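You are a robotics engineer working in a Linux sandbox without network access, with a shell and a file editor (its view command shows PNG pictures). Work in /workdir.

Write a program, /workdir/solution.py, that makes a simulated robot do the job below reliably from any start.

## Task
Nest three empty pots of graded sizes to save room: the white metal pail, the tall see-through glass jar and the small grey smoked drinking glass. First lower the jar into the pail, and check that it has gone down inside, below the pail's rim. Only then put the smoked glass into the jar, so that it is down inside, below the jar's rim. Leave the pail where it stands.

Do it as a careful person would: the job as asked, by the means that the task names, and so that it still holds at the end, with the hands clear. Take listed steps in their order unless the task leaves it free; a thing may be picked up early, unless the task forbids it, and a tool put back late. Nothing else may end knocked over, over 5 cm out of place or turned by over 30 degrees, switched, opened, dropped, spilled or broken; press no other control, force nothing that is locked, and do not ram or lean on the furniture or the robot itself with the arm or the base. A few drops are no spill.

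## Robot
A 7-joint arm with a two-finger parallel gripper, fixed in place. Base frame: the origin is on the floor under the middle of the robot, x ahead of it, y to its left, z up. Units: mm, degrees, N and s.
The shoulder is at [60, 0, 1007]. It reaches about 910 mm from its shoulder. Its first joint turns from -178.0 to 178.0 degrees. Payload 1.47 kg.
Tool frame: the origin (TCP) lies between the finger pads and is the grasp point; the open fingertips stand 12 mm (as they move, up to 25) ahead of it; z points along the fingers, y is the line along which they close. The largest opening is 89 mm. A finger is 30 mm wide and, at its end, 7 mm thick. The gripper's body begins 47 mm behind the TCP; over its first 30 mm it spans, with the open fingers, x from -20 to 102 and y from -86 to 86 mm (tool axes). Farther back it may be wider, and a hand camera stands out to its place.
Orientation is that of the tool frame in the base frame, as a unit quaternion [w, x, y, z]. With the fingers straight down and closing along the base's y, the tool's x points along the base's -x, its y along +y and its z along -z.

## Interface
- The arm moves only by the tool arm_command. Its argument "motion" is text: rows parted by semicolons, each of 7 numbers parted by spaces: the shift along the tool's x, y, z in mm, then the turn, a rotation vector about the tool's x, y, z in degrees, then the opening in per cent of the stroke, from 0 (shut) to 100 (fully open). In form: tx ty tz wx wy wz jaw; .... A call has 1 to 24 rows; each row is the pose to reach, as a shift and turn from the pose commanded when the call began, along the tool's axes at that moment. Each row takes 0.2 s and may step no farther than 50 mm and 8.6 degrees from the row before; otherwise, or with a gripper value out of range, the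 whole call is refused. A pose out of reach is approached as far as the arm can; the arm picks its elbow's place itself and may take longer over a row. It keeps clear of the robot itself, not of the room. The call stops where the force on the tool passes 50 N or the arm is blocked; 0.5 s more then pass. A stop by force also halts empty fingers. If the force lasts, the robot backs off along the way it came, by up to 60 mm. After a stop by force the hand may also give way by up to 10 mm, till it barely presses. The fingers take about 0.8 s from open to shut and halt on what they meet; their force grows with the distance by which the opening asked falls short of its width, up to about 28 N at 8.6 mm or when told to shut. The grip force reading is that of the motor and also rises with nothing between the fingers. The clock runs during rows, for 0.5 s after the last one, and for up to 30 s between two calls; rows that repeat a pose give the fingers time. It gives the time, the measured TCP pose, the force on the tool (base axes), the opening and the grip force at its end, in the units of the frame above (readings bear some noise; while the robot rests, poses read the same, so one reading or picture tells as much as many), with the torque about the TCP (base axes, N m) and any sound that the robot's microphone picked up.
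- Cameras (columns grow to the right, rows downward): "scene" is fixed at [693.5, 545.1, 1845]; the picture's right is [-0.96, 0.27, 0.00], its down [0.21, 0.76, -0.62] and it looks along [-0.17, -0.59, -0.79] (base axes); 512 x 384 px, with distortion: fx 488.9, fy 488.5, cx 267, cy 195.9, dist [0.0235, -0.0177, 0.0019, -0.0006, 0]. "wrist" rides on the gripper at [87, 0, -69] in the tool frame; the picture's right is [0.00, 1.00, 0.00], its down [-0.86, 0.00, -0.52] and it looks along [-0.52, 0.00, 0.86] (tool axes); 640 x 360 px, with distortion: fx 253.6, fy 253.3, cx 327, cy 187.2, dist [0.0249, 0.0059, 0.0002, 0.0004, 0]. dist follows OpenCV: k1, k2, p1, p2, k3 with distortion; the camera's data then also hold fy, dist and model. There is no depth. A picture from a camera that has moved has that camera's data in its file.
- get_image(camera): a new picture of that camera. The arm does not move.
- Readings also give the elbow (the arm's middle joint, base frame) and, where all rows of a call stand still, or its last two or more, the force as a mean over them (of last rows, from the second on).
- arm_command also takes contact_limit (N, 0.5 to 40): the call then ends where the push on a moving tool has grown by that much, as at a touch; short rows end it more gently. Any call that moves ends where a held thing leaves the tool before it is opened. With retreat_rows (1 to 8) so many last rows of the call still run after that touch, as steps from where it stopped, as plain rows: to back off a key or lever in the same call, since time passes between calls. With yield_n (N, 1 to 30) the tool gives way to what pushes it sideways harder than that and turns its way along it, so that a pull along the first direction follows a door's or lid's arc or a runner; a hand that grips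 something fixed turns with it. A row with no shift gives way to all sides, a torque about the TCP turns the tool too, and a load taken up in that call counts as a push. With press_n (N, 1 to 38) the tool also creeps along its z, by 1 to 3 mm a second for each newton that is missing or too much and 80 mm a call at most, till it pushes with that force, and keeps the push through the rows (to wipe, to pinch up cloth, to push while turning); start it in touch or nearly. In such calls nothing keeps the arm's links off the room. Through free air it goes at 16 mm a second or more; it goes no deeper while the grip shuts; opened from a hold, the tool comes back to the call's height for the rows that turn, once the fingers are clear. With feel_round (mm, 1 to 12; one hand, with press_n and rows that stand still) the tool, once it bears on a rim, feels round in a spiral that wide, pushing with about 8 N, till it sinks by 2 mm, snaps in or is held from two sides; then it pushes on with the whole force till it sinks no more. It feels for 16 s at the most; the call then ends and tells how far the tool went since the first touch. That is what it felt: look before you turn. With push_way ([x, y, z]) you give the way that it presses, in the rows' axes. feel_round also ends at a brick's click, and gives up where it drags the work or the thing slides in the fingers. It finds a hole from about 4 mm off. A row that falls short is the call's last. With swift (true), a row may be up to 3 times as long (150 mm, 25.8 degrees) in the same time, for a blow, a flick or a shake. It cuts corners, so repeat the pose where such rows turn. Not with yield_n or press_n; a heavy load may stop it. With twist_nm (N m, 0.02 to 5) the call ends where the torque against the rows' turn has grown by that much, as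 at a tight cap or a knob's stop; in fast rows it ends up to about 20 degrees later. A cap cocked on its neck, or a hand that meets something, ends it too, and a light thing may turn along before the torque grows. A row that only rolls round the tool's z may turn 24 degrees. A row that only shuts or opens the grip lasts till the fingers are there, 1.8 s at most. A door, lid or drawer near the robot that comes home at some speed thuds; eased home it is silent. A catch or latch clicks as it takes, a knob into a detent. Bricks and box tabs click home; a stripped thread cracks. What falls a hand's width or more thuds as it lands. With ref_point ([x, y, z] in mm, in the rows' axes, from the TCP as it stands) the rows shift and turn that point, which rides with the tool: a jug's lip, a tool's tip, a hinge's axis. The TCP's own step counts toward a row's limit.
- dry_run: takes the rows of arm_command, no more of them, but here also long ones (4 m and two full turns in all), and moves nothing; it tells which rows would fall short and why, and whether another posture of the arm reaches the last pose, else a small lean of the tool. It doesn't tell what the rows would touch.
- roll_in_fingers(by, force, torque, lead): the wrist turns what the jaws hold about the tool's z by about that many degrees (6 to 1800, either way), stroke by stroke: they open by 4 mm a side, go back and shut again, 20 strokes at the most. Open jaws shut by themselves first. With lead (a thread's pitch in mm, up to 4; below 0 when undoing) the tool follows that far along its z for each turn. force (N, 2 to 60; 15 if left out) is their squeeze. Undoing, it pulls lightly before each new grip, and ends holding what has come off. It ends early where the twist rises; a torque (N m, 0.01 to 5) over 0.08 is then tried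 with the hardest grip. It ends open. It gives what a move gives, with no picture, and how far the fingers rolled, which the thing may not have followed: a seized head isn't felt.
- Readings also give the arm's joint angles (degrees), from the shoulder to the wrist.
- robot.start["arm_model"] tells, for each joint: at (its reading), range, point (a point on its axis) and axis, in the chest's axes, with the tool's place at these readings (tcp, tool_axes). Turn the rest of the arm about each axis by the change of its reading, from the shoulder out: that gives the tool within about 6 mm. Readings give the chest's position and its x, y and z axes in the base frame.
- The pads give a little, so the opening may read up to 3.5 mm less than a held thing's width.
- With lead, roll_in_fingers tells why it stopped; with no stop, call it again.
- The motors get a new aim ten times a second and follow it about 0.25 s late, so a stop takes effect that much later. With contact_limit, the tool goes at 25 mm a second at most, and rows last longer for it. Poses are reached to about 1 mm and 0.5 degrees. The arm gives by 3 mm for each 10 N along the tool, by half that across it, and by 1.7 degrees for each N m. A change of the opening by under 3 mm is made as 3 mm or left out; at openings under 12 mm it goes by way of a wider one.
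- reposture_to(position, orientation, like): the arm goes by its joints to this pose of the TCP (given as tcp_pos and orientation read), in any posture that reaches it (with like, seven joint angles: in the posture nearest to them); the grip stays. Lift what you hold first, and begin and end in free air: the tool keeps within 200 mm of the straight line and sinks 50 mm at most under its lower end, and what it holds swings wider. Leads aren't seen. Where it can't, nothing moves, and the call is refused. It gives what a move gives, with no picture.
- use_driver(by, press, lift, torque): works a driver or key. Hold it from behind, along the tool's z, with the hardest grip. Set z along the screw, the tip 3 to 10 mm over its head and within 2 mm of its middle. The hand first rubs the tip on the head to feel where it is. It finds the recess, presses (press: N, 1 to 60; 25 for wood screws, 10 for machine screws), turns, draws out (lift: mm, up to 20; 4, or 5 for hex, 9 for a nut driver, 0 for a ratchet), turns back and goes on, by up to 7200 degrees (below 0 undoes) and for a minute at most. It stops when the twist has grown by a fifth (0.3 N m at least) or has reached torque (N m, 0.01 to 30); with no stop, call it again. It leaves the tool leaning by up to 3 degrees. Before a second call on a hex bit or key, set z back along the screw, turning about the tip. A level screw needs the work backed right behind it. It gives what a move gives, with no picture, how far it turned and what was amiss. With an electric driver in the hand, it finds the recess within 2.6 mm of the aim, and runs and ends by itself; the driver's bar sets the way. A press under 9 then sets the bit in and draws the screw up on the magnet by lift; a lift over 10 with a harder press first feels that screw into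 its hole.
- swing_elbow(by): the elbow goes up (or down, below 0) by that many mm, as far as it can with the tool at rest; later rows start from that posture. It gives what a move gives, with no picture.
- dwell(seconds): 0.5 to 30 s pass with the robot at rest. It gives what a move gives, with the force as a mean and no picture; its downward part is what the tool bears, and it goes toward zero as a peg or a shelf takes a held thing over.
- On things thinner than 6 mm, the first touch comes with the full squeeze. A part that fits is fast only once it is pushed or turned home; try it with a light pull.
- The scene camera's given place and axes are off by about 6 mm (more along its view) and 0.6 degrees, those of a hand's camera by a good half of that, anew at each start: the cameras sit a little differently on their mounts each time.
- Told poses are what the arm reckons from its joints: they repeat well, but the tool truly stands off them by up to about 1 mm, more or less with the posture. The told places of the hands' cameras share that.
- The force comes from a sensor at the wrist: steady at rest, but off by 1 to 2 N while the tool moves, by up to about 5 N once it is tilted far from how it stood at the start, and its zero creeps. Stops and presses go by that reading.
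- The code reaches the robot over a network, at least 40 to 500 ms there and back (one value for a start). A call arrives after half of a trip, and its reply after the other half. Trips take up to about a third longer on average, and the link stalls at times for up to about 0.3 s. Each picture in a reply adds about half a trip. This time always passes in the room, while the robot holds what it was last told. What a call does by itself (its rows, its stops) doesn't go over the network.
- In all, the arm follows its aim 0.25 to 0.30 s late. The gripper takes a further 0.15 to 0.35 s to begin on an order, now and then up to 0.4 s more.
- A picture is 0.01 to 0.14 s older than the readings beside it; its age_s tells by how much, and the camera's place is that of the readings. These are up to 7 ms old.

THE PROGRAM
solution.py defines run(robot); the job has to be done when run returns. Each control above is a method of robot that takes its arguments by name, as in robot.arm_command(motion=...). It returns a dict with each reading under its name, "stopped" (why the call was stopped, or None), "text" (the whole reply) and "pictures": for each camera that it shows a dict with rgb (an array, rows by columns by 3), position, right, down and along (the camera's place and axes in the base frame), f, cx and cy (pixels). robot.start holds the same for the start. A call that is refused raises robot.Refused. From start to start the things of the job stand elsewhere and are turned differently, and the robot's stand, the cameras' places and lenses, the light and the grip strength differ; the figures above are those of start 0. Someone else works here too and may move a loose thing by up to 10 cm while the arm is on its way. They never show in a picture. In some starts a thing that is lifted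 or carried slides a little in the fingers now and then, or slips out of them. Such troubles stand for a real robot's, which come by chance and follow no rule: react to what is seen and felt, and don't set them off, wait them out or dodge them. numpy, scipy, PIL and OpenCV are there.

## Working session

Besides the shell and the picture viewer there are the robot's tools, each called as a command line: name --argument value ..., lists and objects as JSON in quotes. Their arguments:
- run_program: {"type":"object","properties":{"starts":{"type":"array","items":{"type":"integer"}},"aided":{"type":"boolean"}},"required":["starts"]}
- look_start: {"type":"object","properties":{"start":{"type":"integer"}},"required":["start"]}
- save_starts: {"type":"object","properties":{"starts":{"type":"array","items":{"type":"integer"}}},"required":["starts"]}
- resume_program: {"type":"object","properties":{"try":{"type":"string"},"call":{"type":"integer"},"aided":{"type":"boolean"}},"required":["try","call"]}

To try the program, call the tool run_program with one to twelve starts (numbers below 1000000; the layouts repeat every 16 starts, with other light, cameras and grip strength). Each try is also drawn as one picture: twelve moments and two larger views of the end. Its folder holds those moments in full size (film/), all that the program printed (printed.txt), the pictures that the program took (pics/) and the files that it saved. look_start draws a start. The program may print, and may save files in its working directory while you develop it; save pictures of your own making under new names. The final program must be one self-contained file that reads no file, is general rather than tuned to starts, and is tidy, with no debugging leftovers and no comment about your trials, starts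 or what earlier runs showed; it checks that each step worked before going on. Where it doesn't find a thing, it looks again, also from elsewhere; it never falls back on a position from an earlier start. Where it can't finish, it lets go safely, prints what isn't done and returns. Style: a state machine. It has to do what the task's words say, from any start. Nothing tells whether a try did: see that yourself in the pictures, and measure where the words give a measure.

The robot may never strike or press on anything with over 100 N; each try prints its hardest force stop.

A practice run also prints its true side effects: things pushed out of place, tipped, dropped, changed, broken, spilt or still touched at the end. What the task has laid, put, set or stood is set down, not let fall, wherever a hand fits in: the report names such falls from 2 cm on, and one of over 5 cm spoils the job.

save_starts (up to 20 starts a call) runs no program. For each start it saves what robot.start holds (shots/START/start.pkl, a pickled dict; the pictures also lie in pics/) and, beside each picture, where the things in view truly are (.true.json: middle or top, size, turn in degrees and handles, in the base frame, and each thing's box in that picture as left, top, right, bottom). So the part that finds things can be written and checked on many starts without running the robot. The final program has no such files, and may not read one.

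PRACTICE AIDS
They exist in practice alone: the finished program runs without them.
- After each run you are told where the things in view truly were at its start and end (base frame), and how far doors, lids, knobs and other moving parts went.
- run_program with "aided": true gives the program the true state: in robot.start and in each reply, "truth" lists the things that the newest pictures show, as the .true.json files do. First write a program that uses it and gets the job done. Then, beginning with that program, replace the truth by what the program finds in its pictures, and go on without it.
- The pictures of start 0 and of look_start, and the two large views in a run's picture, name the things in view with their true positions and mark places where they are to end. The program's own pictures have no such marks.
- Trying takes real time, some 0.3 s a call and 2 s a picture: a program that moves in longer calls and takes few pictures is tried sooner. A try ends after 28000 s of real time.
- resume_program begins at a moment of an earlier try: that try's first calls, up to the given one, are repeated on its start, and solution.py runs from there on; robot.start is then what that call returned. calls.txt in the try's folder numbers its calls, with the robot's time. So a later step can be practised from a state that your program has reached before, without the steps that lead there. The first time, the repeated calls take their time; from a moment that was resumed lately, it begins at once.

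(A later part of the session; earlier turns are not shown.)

run_program --starts '[1,17,33,49]' --aided true

```text
start 1: the program ran to its end; ended at 200 s after 137 calls; force stops 0; side effects: none; picture: runs/013_start1/film.png
truly, at the start (base frame, mm): tall glass jar middle [814.0, -115.0, 1013.0], turned 142.0 degrees; detergent pail middle [527.0, 130.0, 1028.0], turned -87.0 degrees; smoked glass middle [552.0, -107.0, 961.0], turned -26.0 degrees
truly, at the end (base frame, mm): tall glass jar middle [814.0, -115.0, 1013.0], turned 142.0 degrees; detergent pail middle [527.0, 130.0, 1028.0], turned -87.0 degrees; smoked glass middle [558.0, -108.0, 961.0], turned -16.0 degrees
home t 3.6 p [400.1, -0.1, 1329.8] F [0.0, 0.3, 0.1] T [-0.04, 0.01, -0.02] gap 88.8 0.1 q [-0.2, -29.0, 0.2, 90.2, -0.1, 93.8, -0.1] stop None
(15, -4, 26) lift gap 10.1 Fz -0.98 off [ 1. -3. -2.] tilt 2  z 1042.6
(15, -4, 26) back gap 10.1 Fz -1.23 off [ 1. -3. -2.] tilt 2  z 1033.6
at t 30.8 p [527.0, -132.3, 1022.8] F [-0.4, 0.2, 2.1] T [0.02, 0.03, 0.0] gap 21.6 0.1 J4 135.7 stopped in row 2: the force on the tool changed by as much a 
(28, -4, 26) lift gap 0.0 Fz -0.1 off [10.  6. 41.] tilt 0 stopped in row 3: th z 1031.5
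(15, 0, 26) lift gap 10.1 Fz -0.99 off [ 2. -3.  0.] tilt 2  z 1041.8
(15, 0, 26) back gap 8.9 Fz -1.18 off [ 6. -2.  0.] tilt 8  z 1032.8
(15, -4, 20) lift gap 9.6 Fz -1.03 off [ 1.  1. -1.] tilt 2  z 1048.6
(15, -4, 20) back gap 8.9 Fz -1.25 off [ 5.  0. -0.] tilt 5  z 1038.4
(28, -4, 20) lift gap 10.8 Fz -1.0 off [-0. -1. -2.] tilt 3  z 1046.0
(28, -4, 20) back gap 10.8 Fz -1.34 off [ 1. -1. -2.] tilt 4  z 1036.6
(15, -4, 26) lift gap 10.1 Fz -0.97 off [ 0.  1. -0.] tilt 2  z 1042.2
(15, -4, 26) back gap 10.1 Fz -1.24 off [ 1.  1. -0.] tilt 3  z 1033.2
(28, -4, 26) lift gap 11.5 Fz -1.14 off [-0. -2. -1.] tilt 3  z 1040.3
(28, -4, 26) back gap 11.5 Fz -1.25 off [-0. -2. -2.] tilt 3  z 1031.0
(15, 0, 26) lift gap 10.1 Fz -1.13 off [1. 3. 1.] tilt 2  z 1041.4
(15, 0, 26) back gap 10.1 Fz -1.37 off [1. 3. 1.] tilt 2  z 1032.7
(15, -4, 20) lift gap 10.1 Fz -1.08 off [ 1. -1. -1.] tilt 2  z 1048.8
(15, -4, 20) back gap 10.1 Fz -1.25 off [ 1. -1. -2.] tilt 2  z 1039.1
(28, -4, 20) lift gap 10.3 Fz -1.25 off [-0.  0.  1.] tilt 4  z 1046.7
(28, -4, 20) back gap 10.3 Fz -1.14 off [1. 1. 1.] tilt 4  z 1036.5

start 17: the program ran to its end; ended at 223 s after 142 calls; force stops 0; side effects: none; picture: runs/013_start17/film.png
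truly, at the start (base frame, mm): tall glass jar middle [814.0, -115.0, 1013.0], turned 142.0 degrees; detergent pail middle [527.0, 130.0, 1028.0], turned -87.0 degrees; smoked glass middle [552.0, -107.0, 961.0], turned -26.0 degrees
truly, at the end (base frame, mm): tall glass jar middle [814.0, -115.0, 1013.0], turned 142.0 degrees; detergent pail middle [527.0, 131.0, 1028.0], turned -87.0 degrees; smoked glass middle [552.0, -110.0, 961.0], turned -13.0 degrees
home t 3.3 p [400.0, 0.1, 1329.8] F [0.2, 0.3, 0.1] T [-0.05, 0.08, -0.03] gap 88.8 0.1 q [-0.2, -29.1, 0.1, 90.3, 0.1, 93.7, -0.2] stop None
(15, -4, 26) lift gap 9.5 Fz -0.92 off [ 2. -2. -0.] tilt 3  z 1042.4
(15, -4, 26) back gap 9.2 Fz -1.03 off [ 4. -1. -1.] tilt 5  z 1032.7
(28, -4, 26) lift gap 11.5 Fz -0.62 off [-2.  2. -1.] tilt 2  z 1040.3
(28, -4, 26) back gap 11.2 Fz -0.87 off [ 1.  2. -0.] tilt 5  z 1030.3
(15, 0, 26) lift gap 10.1 Fz -0.83 off [ 1. -3.  0.] tilt 2  z 1041.9
(15, 0, 26) back gap 10.1 Fz -0.89 off [ 2. -2.  1.] tilt 1  z 1033.2
(15, -4, 20) lift gap 10.1 Fz -0.91 off [-1.  1. -1.] tilt 2  z 1048.6
(15, -4, 20) back gap 10.1 Fz -0.83 off [ 0.  2. -1.] tilt 2  z 1038.2
(28, -4, 20) lift gap 10.9 Fz -0.54 off [-1. -1. -1.] tilt 2  z 1046.3
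(28, -4, 20) back gap 10.4 Fz -0.78 off [ 1. -1. -1.] tilt 5  z 1036.5
(15, -4, 26) lift gap 10.1 Fz -0.94 off [ 1.  2. -1.] tilt 2  z 1042.7
(15, -4, 26) back gap 10.1 Fz -0.95 off [ 0.  2. -1.] tilt 2  z 1033.5
(28, -4, 26) lift gap 11.5 Fz -0.48 off [-2. -2. -1.] tilt 3  z 1040.2
(28, -4, 26) back gap 11.5 Fz -0.73 off [-1. -2. -1.] tilt 2  z 1031.4
(15, 0, 26) lift gap 10.4 Fz -0.76 off [1. 3. 0.] tilt 2  z 1042.0
(15, 0, 26) back gap 9.5 Fz -1.04 off [3. 3. 1.] tilt 5  z 1032.4
(15, -4, 20) lift gap 9.5 Fz -0.88 off [ 0. -0. -1.] tilt 2  z 1049.2
(15, -4, 20) back gap 9.5 Fz -0.89 off [ 1. -1. -2.] tilt 2  z 1038.7
(28, -4, 20) lift gap 11.2 Fz -0.59 off [-1.  1. -2.] tilt 3  z 1046.2
(28, -4, 20) back gap 11.2 Fz -0.85 off [-1.  1. -2.] tilt 2  z 1036.6

start 33: the program ran to its end; ended at 213 s after 141 calls; force stops 0; side effects: none; picture: runs/013_start33/film.png
truly, at the start (base frame, mm): tall glass jar middle [814.0, -115.0, 1013.0], turned 142.0 degrees; detergent pail middle [527.0, 130.0, 1028.0], turned -87.0 degrees; smoked glass middle [552.0, -107.0, 961.0], turned -26.0 degrees
truly, at the end (base frame, mm): tall glass jar middle [814.0, -115.0, 1013.0], turned 142.0 degrees; detergent pail middle [527.0, 131.0, 1028.0], turned -87.0 degrees; smoked glass middle [635.0, -133.0, 961.0], turned -11.0 degrees
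truly, parts that move: green soap dispenser pump slides from 0 (shut) to 13 (open) mm: -0 at the start, -0 to -0 on the way, -0 at the end
home t 3.7 p [399.5, -0.4, 1330.1] F [-0.4, -0.5, 0.0] T [0.06, -0.05, 0.04] gap 88.8 0.1 q [0.1, -29.0, -0.2, 90.2, 0.1, 93.8, 0.0] stop None
(15, -4, 26) lift gap 10.0 Fz -1.09 off [ 1. -3. -1.] tilt 2  z 1042.5
(15, -4, 26) back gap 10.0 Fz -1.32 off [ 1. -3. -1.] tilt 2  z 1032.4
at t 34.9 p [607.7, -152.7, 1022.9] F [0.0, 0.1, 0.1] T [0.01, -0.04, 0.01] gap 21.6 0.1 J4 119.4 stopped in row 2: the force on the tool changed by as much a 
(28, -4, 26) lift gap 0.0 Fz -0.19 off [ 2.  8. 49.] tilt 0  z 1039.6
(15, 0, 26) lift gap 10.0 Fz -1.17 off [ 2. -3.  0.] tilt 2  z 1042.0
(15, 0, 26) back gap 10.0 Fz -1.52 off [ 2. -4.  0.] tilt 2  z 1032.1
(15, -4, 20) lift gap 9.6 Fz -1.41 off [-1.  1. -1.] tilt 3  z 1048.5
(15, -4, 20) back gap 9.6 Fz -1.02 off [-1.  0. -2.] tilt 3  z 1038.7
(28, -4, 20) lift gap 10.8 Fz -1.48 off [ 0. -2. -1.] tilt 2  z 1046.0
(28, -4, 20) back gap 10.8 Fz -1.49 off [ 0. -2. -1.] tilt 2  z 1036.8
(15, -4, 26) lift gap 10.0 Fz -1.56 off [ 0.  2. -2.] tilt 3  z 1042.5
(15, -4, 26) back gap 10.0 Fz -1.22 off [ 0.  2. -2.] tilt 2  z 1032.1
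(28, -4, 26) lift gap 11.6 Fz -1.35 off [-0. -3. -1.] tilt 2  z 1040.3
(28, -4, 26) back gap 11.2 Fz -1.56 off [ 0. -2. -1.] tilt 3  z 1031.1
(15, 0, 26) lift gap 10.4 Fz -1.26 off [1. 2. 1.] tilt 2  z 1041.5
(15, 0, 26) back gap 10.4 Fz -1.25 off [1. 3. 1.] tilt 1  z 1032.3
(15, -4, 20) lift gap 10.0 Fz -0.93 off [ 0. -1. -1.] tilt 2  z 1048.6
(15, -4, 20) back gap 10.0 Fz -1.41 off [ 1. -1. -1.] tilt 2  z 1038.6
(28, -4, 20) lift gap 10.8 Fz -0.88 off [-1.  1. -2.] tilt 3  z 1046.4
(28, -4, 20) back gap 10.8 Fz -1.07 off [-0.  2. -3.] tilt 2  z 1037.0

start 49: the program ran to its end; ended at 176 s after 132 calls; force stops 0; side effects: none; picture: runs/013_start49/film.png
truly, at the start (base frame, mm): tall glass jar middle [814.0, -115.0, 1013.0], turned 142.0 degrees; detergent pail middle [527.0, 130.0, 1028.0], turned -87.0 degrees; smoked glass middle [552.0, -107.0, 961.0], turned -26.0 degrees
truly, at the end (base frame, mm): tall glass jar middle [814.0, -115.0, 1013.0], turned 142.0 degrees; detergent pail middle [527.0, 131.0, 1028.0], turned -87.0 degrees; smoked glass middle [550.0, -108.0, 961.0], turned -11.0 degrees
home t 3.6 p [400.3, -0.1, 1330.1] F [-0.3, 0.1, -0.2] T [-0.02, -0.05, -0.01] gap 88.7 0.1 q [0.2, -28.9, 0.0, 90.1, -0.2, 93.8, 0.3] stop None
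(15, -4, 26) lift gap 9.9 Fz -1.08 off [ 1. -2. -1.] tilt 2  z 1042.0
(15, -4, 26) back gap 9.9 Fz -1.0 off [ 1. -2. -1.] tilt 2  z 1032.7
at t 29.0 p [527.1, -132.9, 1023.7] F [0.1, -0.1, 0.9] T [0.01, -0.05, 0.0] gap 21.1 0.0 J4 135.6 stopped in row 1: the force on the tool changed by as much a 
(28, -4, 26) lift gap 0.0 Fz -0.4 off [ 6.  9. 41.] tilt 0 stopped in row 3: th z 1031.7
(15, 0, 26) lift gap 9.9 Fz -0.93 off [ 1. -2.  0.] tilt 2  z 1042.0
(15, 0, 26) back gap 9.9 Fz -1.04 off [ 1. -2. -0.] tilt 2  z 1032.7
(15, -4, 20) lift gap 9.9 Fz -1.03 off [-0.  0. -1.] tilt 3  z 1048.8
(15, -4, 20) back gap 9.9 Fz -1.12 off [-0.  1. -1.] tilt 3  z 1038.3
(28, -4, 20) lift gap 10.9 Fz -0.76 off [-1. -1. -1.] tilt 3  z 1046.5
(28, -4, 20) back gap 10.9 Fz -0.96 off [-1. -2. -2.] tilt 3  z 1036.7
(15, -4, 26) lift gap 9.9 Fz -0.99 off [ 0.  1. -2.] tilt 2  z 1042.0
(15, -4, 26) back gap 9.9 Fz -1.06 off [ 1.  2. -1.] tilt 3  z 1032.1
at t 113.5 p [536.5, -76.9, 1023.5] F [-0.7, 0.3, 1.4] T [-0.02, 0.0, 0.0] gap 21.8 0.1 J4 135.7 stopped in row 1: the force on the tool changed by as much a 
(28, -4, 26) lift gap 0.0 Fz 0.12 off [ 3. -9. 49.] tilt 0  z 1040.1
(15, 0, 26) lift gap 10.5 Fz -0.86 off [ 0.  3. -0.] tilt 2  z 1041.5
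(15, 0, 26) back gap 10.5 Fz -0.83 off [-0.  3. -0.] tilt 1  z 1033.6
(15, -4, 20) lift gap 9.9 Fz -0.54 off [-0. -1. -1.] tilt 3  z 1048.9
(15, -4, 20) back gap 9.9 Fz -0.81 off [-0. -1. -1.] tilt 2  z 1039.1
(28, -4, 20) lift gap 10.9 Fz -1.08 off [-1.  1. -2.] tilt 3  z 1046.8
(28, -4, 20) back gap 10.9 Fz -1.11 off [-1.  1. -2.] tilt 2  z 1037.1
```

```bash
cd /workdir; ls; ls dev runs shots; cat dev/lib0.py; cat dev/shape.py
```

```text
dev
pics
runs
shots
solution.py
start0
dev:
e1.py
e10.py
e2.py
e3.py
e4.py
e5.py
e6.py
e7.py
e8.py
e9.py
lib0.py
shape.py
v

runs:
002_start4
003_start14
004_start14
005_start30
005_start46
006_start30
007_start20
008_start20
009_start20
010_start20
011_start20
012_start20
012_start36
012_start52
013_start1
013_start17
013_start33
013_start49

shots:
0
1
10
11
12
13
14
15
2
3
4
5
6
7
8
9
import numpy as np, cv2, json, pickle
from scipy.spatial.transform import Rotation as Rot, Slerp

def quat_R(q):
    return Rot.from_quat([q[1], q[2], q[3], q[0]]).as_matrix()
def R_quat(R):
    x, y, z, w = Rot.from_matrix(R).as_quat()
    return [float(w), float(x), float(y), float(z)]
def frame(az, tilt=0.0, roll=0.0):
    """fingers down, tool x toward azimuth az; tilt swings the fingers toward az; roll about tool z"""
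    a = np.radians(az)
    x = np.array([np.cos(a), np.sin(a), 0]); z = np.array([0, 0, -1.0]); y = np.cross(z, x)
    R = np.c_[x, y, z]
    return R @ Rot.from_euler('y', tilt, degrees=True).as_matrix() @ Rot.from_euler('z', roll, degrees=True).as_matrix()

class Arm:
    def __init__(s, robot):
        s.r = robot; s.last = robot.start; s.jaw = 100 if robot.start['finger_gap'] > 80 else 0
    @property
    def p(s): return np.array(s.last['tcp_pos'], float)
    @property
    def R(s): return quat_R(s.last['orientation'])
    def go(s, p, R=None, jaw=None, step=40, turn=7.5, hold=0, **kw):
        p = np.array(p, float); R = s.R if R is None else R
        if jaw is not None: s.jaw = jaw
        while True:
            p0, R0 = s.p, s.R
            d = R0.T @ (p - p0); w = Rot.from_matrix(R0.T @ R).as_rotvec(degrees=True)
            n = max(1, int(np.ceil(max(np.linalg.norm(d) / step, np.linalg.norm(w) / turn))))
            m = min(n, 24 - hold)
            rows = [np.r_[d * k / n, w * k / n, s.jaw] for k in range(1, m + 1)]
            if m == n: rows += [rows[-1]] * hold
            s.last = s.r.arm_command(motion='; '.join(' '.join('%.2f' % v for v in r) for r in rows), **kw)
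            if m == n or s.last['stopped'] or np.linalg.norm(s.p - p0) + np.degrees(Rot.from_matrix(R0.T @ s.R).magnitude()) < 2: return s.last
    def grip(s, jaw):
        s.jaw = jaw
        s.last = s.r.arm_command(motion='; '.join(['0 0 0 0 0 0 %.1f' % jaw] * 3))
        return s.last
    def show(s, tag=''):
        l = s.last
        print(tag, 't', l['time_s'], 'p', l['tcp_pos'], 'F', l['ft_force'], 'T', l['wrist_torque'], 'gap', l['finger_gap'], l['gripper_force'], 'q', l.get('joint angles'), 'stop', l['stopped'])

Z = np.array([0, 0, 1.])
def azim(p): return np.degrees(np.arctan2(p[1], p[0] - 60))
def truth(robot, name, show=True):
    for c in ('scene', 'wrist'):
        r = robot.get_image(camera=c)
        for t in r['truth']:
            if name in t['name']:
                if show: print('      ', name, t['centre'], 'yaw', t['yaw'], 'tilt', t['tilt'], t['foot_top_z'])
                return np.array(t['centre'], float)
def pinch_frame(az, tilt, lean):
    t = np.array([np.cos(np.radians(az)), np.sin(np.radians(az)), 0])
    return Rot.from_rotvec(-t * lean, degrees=True).as_matrix() @ frame(az, tilt)
def brief(a, tag):
    l = a.last
    print(tag, 't', l['time_s'], 'p', l['tcp_pos'], 'F', l.get('mean force', l['ft_force']), 'T', l['wrist_torque'], 'gap', l['finger_gap'], l['gripper_force'], 'J4', l['joint angles'][3], (l['stopped'] or '')[:60], l.get('sound', ''))
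def home(a, az=0):
    p = np.array([60 + 340 * np.cos(np.radians(az)), 340 * np.sin(np.radians(az)), 1330.])
    a.last = a.r.reposture_to(position=[float(v) for v in p], orientation=R_quat(frame(az, 25)), like=[az, -30, 0, 80, 0, 65, 0])
    a.show('home')

LOG = []
def snap(a, cam, tag):
    r = a.r.get_image(camera=cam)
    pic = dict(r['pictures'][cam]); pic['rgb'] = cv2.imencode('.png', pic['rgb'])[1]
    LOG.append(dict(tag=tag, cam=cam, pic=pic, truth=r.get('truth'), tcp=r.get('tcp_pos', a.last['tcp_pos']), quat=r.get('orientation', a.last['orientation']), gap=r.get('finger_gap', a.last['finger_gap'])))
    return r
def save_log():
    pickle.dump(LOG, open('log.pkl', 'wb'))
import cv2, numpy as np, json, sys
def cam(f):
    c=json.load(open(f[:-4]+'.json')); c['A']=np.array([c['right'],c['down'],c['along']]); c['position']=np.array(c['position']); return c
def proj(c,P):
    q=(P-c['position'])@c['A'].T; x=q[...,0]/q[...,2]; y=q[...,1]/q[...,2]; k1,k2,p1,p2,k3=c['dist']; r=x*x+y*y; d=1+k1*r+k2*r*r+k3*r**3
    return np.stack([c['f']*(x*d+2*p1*x*y+p2*(r+2*x*x))+c['cx'], c['fy']*(y*d+p1*(r+2*y*y)+2*p2*x*y)+c['cy']],-1)
def rect(f,o,ex,ey,rx,ry,s,gamma=1):
    c=cam(f); im=cv2.imread(f)
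    X,Y=np.meshgrid(np.arange(rx[0],rx[1],1/s),np.arange(ry[0],ry[1],1/s))
    uv=proj(c,np.array(o)+X[...,None]*np.array(ex)+Y[...,None]*np.array(ey)).astype(np.float32)
    out=cv2.remap(im,uv[...,0],uv[...,1],cv2.INTER_CUBIC)
    out=(255*(out/255.)**gamma).astype(np.uint8)
    for x in range(rx[0]//10*10,rx[1],10):
        cv2.line(out,(int((x-rx[0])*s),0),(int((x-rx[0])*s),8),(0,0,255),1); cv2.putText(out,str(x),(int((x-rx[0])*s)-10,20),0,0.35,(0,0,255),1)
        for y in range(ry[0]//10*10,ry[1],10): cv2.circle(out,(int((x-rx[0])*s),int((y-ry[0])*s)),1,(0,255,0),-1)
    for y in range(ry[0]//10*10,ry[1],10): cv2.putText(out,str(y),(0,int((y-ry[0])*s)+4),0,0.35,(0,0,255),1)
    return out
if __name__=='__main__':
    sys.path.insert(0,'dev'); from lib0 import *
    R=frame(30,90); p=np.array([521.9,201.6,1599.4])
    a=rect('runs/002_start4/pics/017_scene.png',p,R[:,1],R[:,2],(-80,80),(-170,40),5,0.5)
    R=frame(30,90,90); p=np.array([519.7,199.9,1599.8])
    b=rect('runs/002_start4/pics/019_scene.png',p,R[:,0],R[:,2],(-60,130),(-170,40),5,0.5)
    cv2.imwrite('dev/v/a.png',np.hstack([a,b]))
```

```bash
cd /workdir; cat dev/e5.py; echo ------; cat dev/e10.py; ls runs/013_start1 runs/013_start17; cat shots/0/pics/000_scene.true.json 2>/dev/null | head -80; ls shots/0 shots/0/pics
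```

```text
def pick(a, name, top, rr, depth, tilt, lean, jaw):
    robot = a.r
    for k in range(4):
        c = truth(robot, name)
        R = pinch_frame(azim(c), tilt, lean); y = frame(azim(c))[:, 1]
        tip = c + y * rr; tip[2] = top - depth
        p = tip - R @ np.array([0, 0, 25.])
        up = p.copy(); up[2] = max(a.p[2], 1200) if k == 0 else p[2] + depth + 40
        if k == 0: up[2] = 1200
        a.go(up, R, jaw=jaw)
        a.go(p + Z * (depth + 12), R, jaw=jaw)
        if np.linalg.norm(truth(robot, name) - c) > 3: a.go(a.p + Z * 30); continue
        a.go(p, R, contact_limit=5); brief(a, 'at')
        if np.linalg.norm(truth(robot, name) - c) > 5: a.go(a.p + Z * (depth + 40)); continue
        a.grip(0); brief(a, 'shut'); truth(robot, name)
        a.go(p + Z * 40, R, step=10, hold=3); brief(a, 'lift'); c2 = truth(robot, name); robot.get_image(camera='wrist')
        if a.last['finger_gap'] > 0.5: return c2
        a.go(a.p + Z * 40, jaw=jaw)

def run(robot):
    a = Arm(robot)
    home(a)
    c = pick(a, 'jar', 1099, 47.5, 36, 25, 3, 40)
    off = a.R.T @ (c - a.p)
    pail = truth(robot, 'pail')
    p = a.p; p[2] += 1228 - c[2]
    a.go(p, step=25); brief(a, 'up'); truth(robot, 'jar')
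    R = pinch_frame(azim(pail), 25, 3)
    q = pail.copy(); q[2] = 1228
    a.go(q - R @ off, R, step=25); brief(a, 'over'); truth(robot, 'jar'); robot.get_image(camera='wrist')
    q[2] = 1030
    a.go(q - R @ off, R, step=20); brief(a, 'down'); truth(robot, 'jar')
    q[2] = 1005
    a.go(q - R @ off, R, step=4, contact_limit=3); brief(a, 'touch'); truth(robot, 'jar')
    a.grip(35); brief(a, 'open')
    a.go(a.p + Z * 100); brief(a, 'up'); j = truth(robot, 'jar'); robot.get_image(camera='wrist')
    tg = 8
    c = pick(a, 'smoked', 995, 31, 10, tg, 0, 22)
    off = a.R.T @ (c - a.p); print('off', off)
    p = a.p; p[2] += 1180 - c[2]; p[:2] *= 0.85
    a.go(p, step=25); brief(a, 'up')
    R = frame(azim(j), tg); y = R[:, 1]
    q = j - y * 4; q[2] = 1180
    a.go(q - R @ off, R, step=25); brief(a, 'over'); truth(robot, 'smoked'); robot.get_image(camera='wrist')
    q[2] = 1075
    a.go(q - R @ off, R, step=10, contact_limit=3); brief(a, 'in'); truth(robot, 'smoked'); truth(robot, 'jar'); robot.get_image(camera='wrist')
------
def cycle(a, name, top, rr, tilt, lean, depth, jaw, level, side=1):
    robot = a.r
    while True:
        c = truth(robot, name, False)
        if c is None or c[2] < 955 or c[2] > 1020: return
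        R = pinch_frame(azim(c), tilt, lean * side); y = frame(azim(c))[:, 1] * side; z = R[:, 2]
        w = c + y * rr; w[2] = top - level
        p = w + z * ((depth - level) / -z[2] - 24.5)
        back = p - z * (depth + 20) / -z[2]
        if np.linalg.norm(a.p - back) > 150: a.go([back[0], back[1], 1190], R, jaw=jaw)
        a.go(back, R, jaw=jaw)
        if np.linalg.norm(truth(robot, name, False) - c) < 4: break
        a.go(a.p + Z * 40)
    snap(a, 'wrist', 'hover ' + name)
    a.go(p, R, contact_limit=5)
    if a.last['stopped']: brief(a, 'at')
    def rep(tag):
        r = snap(a, 'wrist', 'held ' + name)
        t = [t for t in r['truth'] if name in t['name']]
        if not t: t = [t for t in robot.get_image(camera='scene')['truth'] if name in t['name']]
        if not t: return
        t = t[0]; l = a.last
        Rl = a.R @ R.T @ frame(azim(c))
        print((tilt, lean, depth), tag, 'gap', l['finger_gap'], 'Fz', l.get('mean force', l['ft_force'])[2], 'off', np.round(Rl.T @ (np.array(t['centre']) - a.p) - frame(azim(c)).T @ (c - p), 0), 'tilt', t['tilt'], (l['stopped'] or '')[:20], 'z', l['tcp_pos'][2])
    a.grip(0)
    a.go(p + Z * 50, R, step=8, hold=3); rep('lift')
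    if a.last['finger_gap'] > 3:
        a.go(p + Z * 200, R, step=20)
        if not a.last['stopped']: a.go(p + Z * 40, R, step=20, hold=2)
        rep('back')
    if a.last['finger_gap'] < 3:
        a.go(a.p + Z * 20, jaw=jaw); return
    a.go(p - Z * 1, R, step=8, contact_limit=2)
    a.grip(jaw)
    a.go(a.p - z * 60)

def run(robot):
    a = Arm(robot); home(a)
    for k, (tilt, lean, depth) in enumerate([(15, -4, 26), (28, -4, 26), (15, 0, 26), (15, -4, 20), (28, -4, 20)] * 2):
        cycle(a, 'smoked', 995, 30.5, tilt, lean, depth, 24, depth / 2, 1 if k % 2 else -1)
    save_log()
runs/013_start1:
calls.txt
film
film.png
log.pkl
pics
printed.txt
solution.py

runs/013_start17:
calls.txt
film
film.png
log.pkl
pics
printed.txt
solution.py
{"time_s": 0.0, "things": [{"name": "tall glass jar", "centre": [793.0, -108.0, 1013.0], "size": [114.0, 109.0, 172.0], "yaw": -15.0, "tilt": 0, "foot_top_z": [927.0, 1099.0], "box": [105, 174, 174, 264]}, {"name": "detergent pail", "centre": [705.0, 154.0, 1028.0], "size": [270.0, 184.0, 205.0], "yaw": -88.0, "tilt": 0, "foot_top_z": [925.0, 1130.0], "handles": [[700.0, 279.0, 1110.0], [710.0, 29.0, 1110.0]], "box": [140, 230, 259, 385]}, {"name": "smoked glass", "centre": [712.0, -242.0, 961.0], "size": [68.0, 68.0, 68.0], "yaw": -61.0, "tilt": 0, "foot_top_z": [927.0, 995.0], "box": [156, 160, 188, 199]}]}shots/0:
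pics
start.pkl

shots/0/pics:
000_scene.json
000_scene.png
000_scene.true.json
000_wrist.json
000_wrist.png
000_wrist.true.json
```

```bash
cd /workdir; python3 -c "
import cv2, numpy as np
ims=[cv2.imread(f'shots/{i}/pics/000_scene.png') for i in range(16)]
print([im.shape for im in ims])
ims=[cv2.resize(im,(512,384)) for im in ims]
cv2.imwrite('dev/v/s1.png',np.vstack([np.hstack(ims[i:i+4]) for i in (0,4)]))
cv2.imwrite('dev/v/s2.png',np.vstack([np.hstack(ims[i:i+4]) for i in (8,12)]))
"; ls runs/013_start1/pics | head -50; cat runs/013_start1/printed.txt | head -50; cat shots/0/pics/000_wrist.json
```

```text
[(384, 512, 3), (384, 512, 3), (384, 512, 3), (384, 512, 3), (384, 512, 3), (384, 512, 3), (384, 512, 3), (384, 512, 3), (384, 512, 3), (384, 512, 3), (384, 512, 3), (384, 512, 3), (384, 512, 3), (384, 512, 3), (384, 512, 3), (384, 512, 3)]
000_scene.json
000_scene.png
000_wrist.json
000_wrist.png
002_scene.json
002_scene.png
005_scene.json
005_scene.png
006_wrist.json
006_wrist.png
011_wrist.json
011_wrist.png
015_wrist.json
015_wrist.png
020_scene.json
020_scene.png
022_scene.json
022_scene.png
023_wrist.json
023_wrist.png
028_wrist.json
028_wrist.png
030_scene.json
030_scene.png
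032_scene.json
032_scene.png
033_wrist.json
033_wrist.png
038_wrist.json
038_wrist.png
042_wrist.json
042_wrist.png
047_scene.json
047_scene.png
049_scene.json
049_scene.png
050_wrist.json
050_wrist.png
055_wrist.json
055_wrist.png
059_wrist.json
059_wrist.png
064_scene.json
064_scene.png
066_scene.json
066_scene.png
067_wrist.json
067_wrist.png
072_wrist.json
072_wrist.png
home t 3.6 p [400.1, -0.1, 1329.8] F [0.0, 0.3, 0.1] T [-0.04, 0.01, -0.02] gap 88.8 0.1 q [-0.2, -29.0, 0.2, 90.2, -0.1, 93.8, -0.1] stop None
(15, -4, 26) lift gap 10.1 Fz -0.98 off [ 1. -3. -2.] tilt 2  z 1042.6
(15, -4, 26) back gap 10.1 Fz -1.23 off [ 1. -3. -2.] tilt 2  z 1033.6
at t 30.8 p [527.0, -132.3, 1022.8] F [-0.4, 0.2, 2.1] T [0.02, 0.03, 0.0] gap 21.6 0.1 J4 135.7 stopped in row 2: the force on the tool changed by as much a 
(28, -4, 26) lift gap 0.0 Fz -0.1 off [10.  6. 41.] tilt 0 stopped in row 3: th z 1031.5
(15, 0, 26) lift gap 10.1 Fz -0.99 off [ 2. -3.  0.] tilt 2  z 1041.8
(15, 0, 26) back gap 8.9 Fz -1.18 off [ 6. -2.  0.] tilt 8  z 1032.8
(15, -4, 20) lift gap 9.6 Fz -1.03 off [ 1.  1. -1.] tilt 2  z 1048.6
(15, -4, 20) back gap 8.9 Fz -1.25 off [ 5.  0. -0.] tilt 5  z 1038.4
(28, -4, 20) lift gap 10.8 Fz -1.0 off [-0. -1. -2.] tilt 3  z 1046.0
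(28, -4, 20) back gap 10.8 Fz -1.34 off [ 1. -1. -2.] tilt 4  z 1036.6
(15, -4, 26) lift gap 10.1 Fz -0.97 off [ 0.  1. -0.] tilt 2  z 1042.2
(15, -4, 26) back gap 10.1 Fz -1.24 off [ 1.  1. -0.] tilt 3  z 1033.2
(28, -4, 26) lift gap 11.5 Fz -1.14 off [-0. -2. -1.] tilt 3  z 1040.3
(28, -4, 26) back gap 11.5 Fz -1.25 off [-0. -2. -2.] tilt 3  z 1031.0
(15, 0, 26) lift gap 10.1 Fz -1.13 off [1. 3. 1.] tilt 2  z 1041.4
(15, 0, 26) back gap 10.1 Fz -1.37 off [1. 3. 1.] tilt 2  z 1032.7
(15, -4, 20) lift gap 10.1 Fz -1.08 off [ 1. -1. -1.] tilt 2  z 1048.8
(15, -4, 20) back gap 10.1 Fz -1.25 off [ 1. -1. -2.] tilt 2  z 1039.1
(28, -4, 20) lift gap 10.3 Fz -1.25 off [-0.  0.  1.] tilt 4  z 1046.7
(28, -4, 20) back gap 10.3 Fz -1.14 off [1. 1. 1.] tilt 4  z 1036.5
{"position": [243.7, 208.4, 1389.4], "right": [0.0022, 1.0, 0.0014], "down": [0.8562, -0.0026, 0.5166], "along": [0.5166, 0.0, -0.8562], "f": 253.6, "cx": 327.0, "cy": 187.2, "fy": 253.3, "dist": [0.0249, 0.0059, 0.0002, 0.0004, 0], "model": "radial", "age_s": 0.05}
```

View /workdir/dev/v/s1.png

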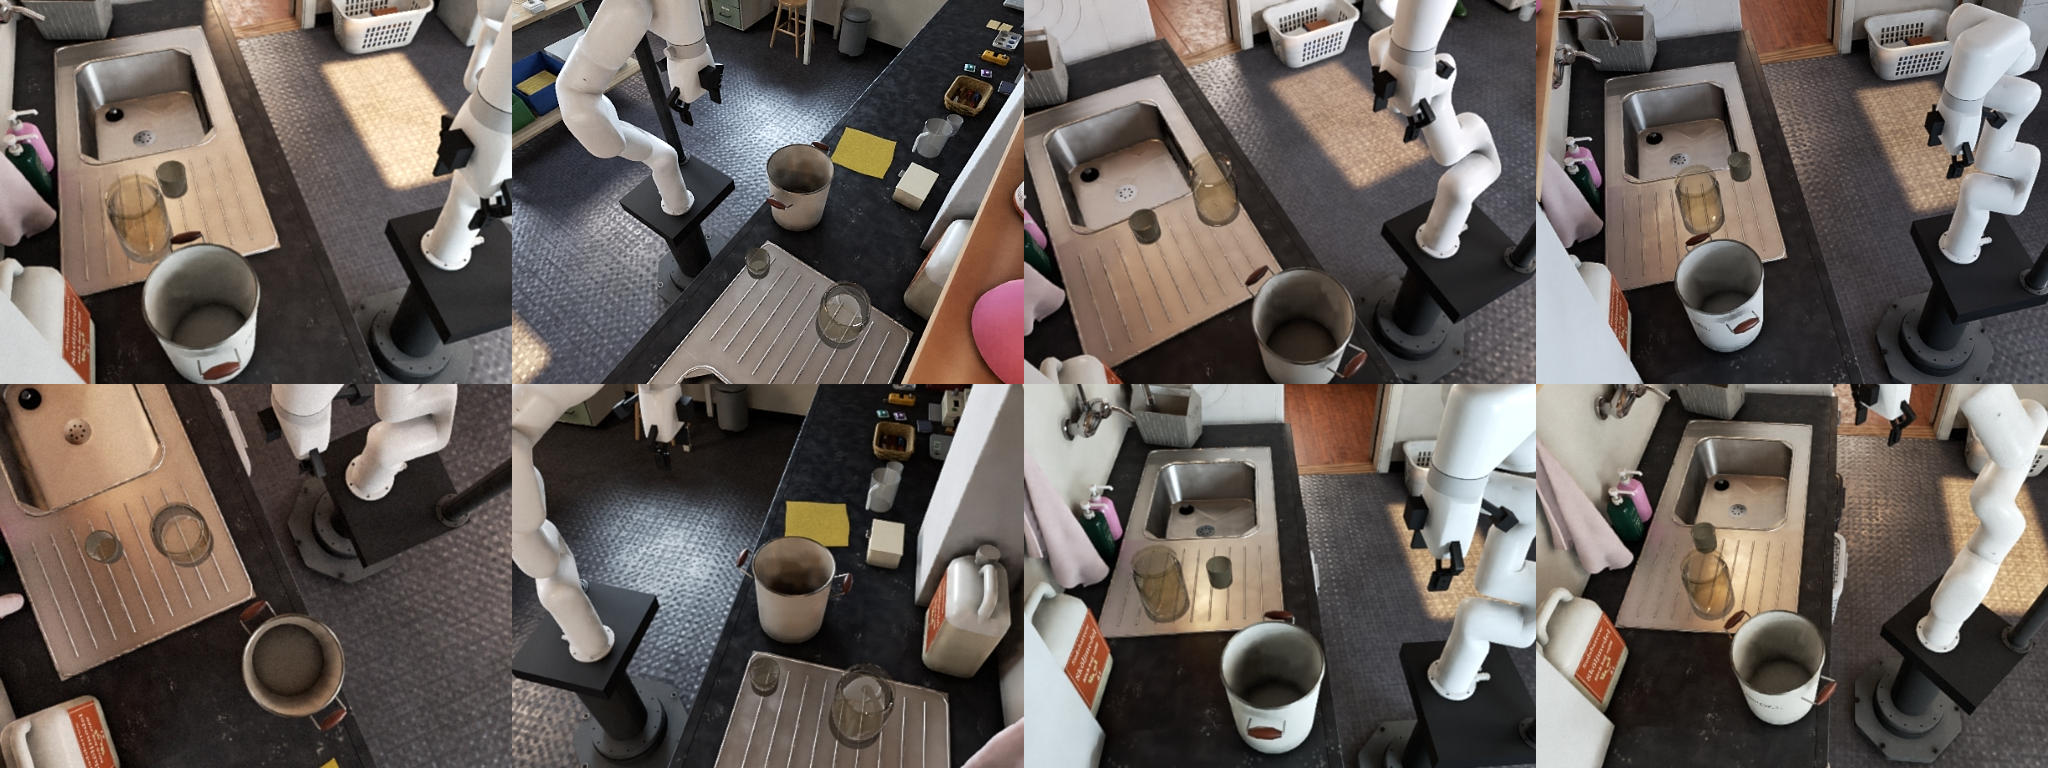

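```bash
cd /workdir; python3 -c "
import cv2, numpy as np, pickle
ims=[]
for s in (1,17,33,49):
    L=pickle.load(open(f'runs/013_start{s}/log.pkl','rb'))
    print(len(L), [l['tag'] for l in L[:4]])
    for k in (0,1,3):
        ims.append(cv2.imdecode(L[k]['pic']['rgb'],1)[...,::-1])
cv2.imwrite('dev/v/a.png',np.vstack([np.hstack(ims[i:i+3]) for i in (0,3,6,9)]))
"; ls runs/012_start36/pics | head -30; ls runs/007_start20/pics
```

```text
29 ['hover smoked', 'held smoked', 'held smoked', 'hover smoked']
30 ['hover smoked', 'held smoked', 'held smoked', 'hover smoked']
29 ['hover smoked', 'held smoked', 'held smoked', 'hover smoked']
28 ['hover smoked', 'held smoked', 'held smoked', 'hover smoked']
000_scene.json
000_scene.png
000_wrist.json
000_wrist.png
002_scene.json
002_scene.png
005_scene.json
005_scene.png
007_scene.json
007_scene.png
009_scene.json
009_scene.png
014_scene.json
014_scene.png
017_scene.json
017_scene.png
022_scene.json
022_scene.png
024_scene.json
024_scene.png
029_scene.json
029_scene.png
032_scene.json
032_scene.png
037_scene.json
037_scene.png
039_scene.json
039_scene.png
044_scene.json
044_scene.png
000_scene.json
000_scene.png
000_wrist.json
000_wrist.png
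002_scene.json
002_scene.png
005_scene.json
005_scene.png
007_scene.json
007_scene.png
009_scene.json
009_scene.png
011_scene.json
011_scene.png
012_wrist.json
012_wrist.png
013_scene.json
013_scene.png
015_scene.json
015_scene.png
017_scene.json
017_scene.png
018_wrist.json
018_wrist.png
020_scene.json
020_scene.png
022_scene.json
022_scene.png
025_scene.json
025_scene.png
026_wrist.json
026_wrist.png
027_scene.json
027_scene.png
031_scene.json
031_scene.png
033_scene.json
033_scene.png
036_scene.json
036_scene.png
038_scene.json
038_scene.png
040_scene.json
040_scene.png
042_scene.json
042_scene.png
043_wrist.json
043_wrist.png
047_scene.json
047_scene.png
048_wrist.json
048_wrist.png
051_scene.json
051_scene.png
052_scene.json
052_scene.png
053_wrist.json
053_wrist.png
```

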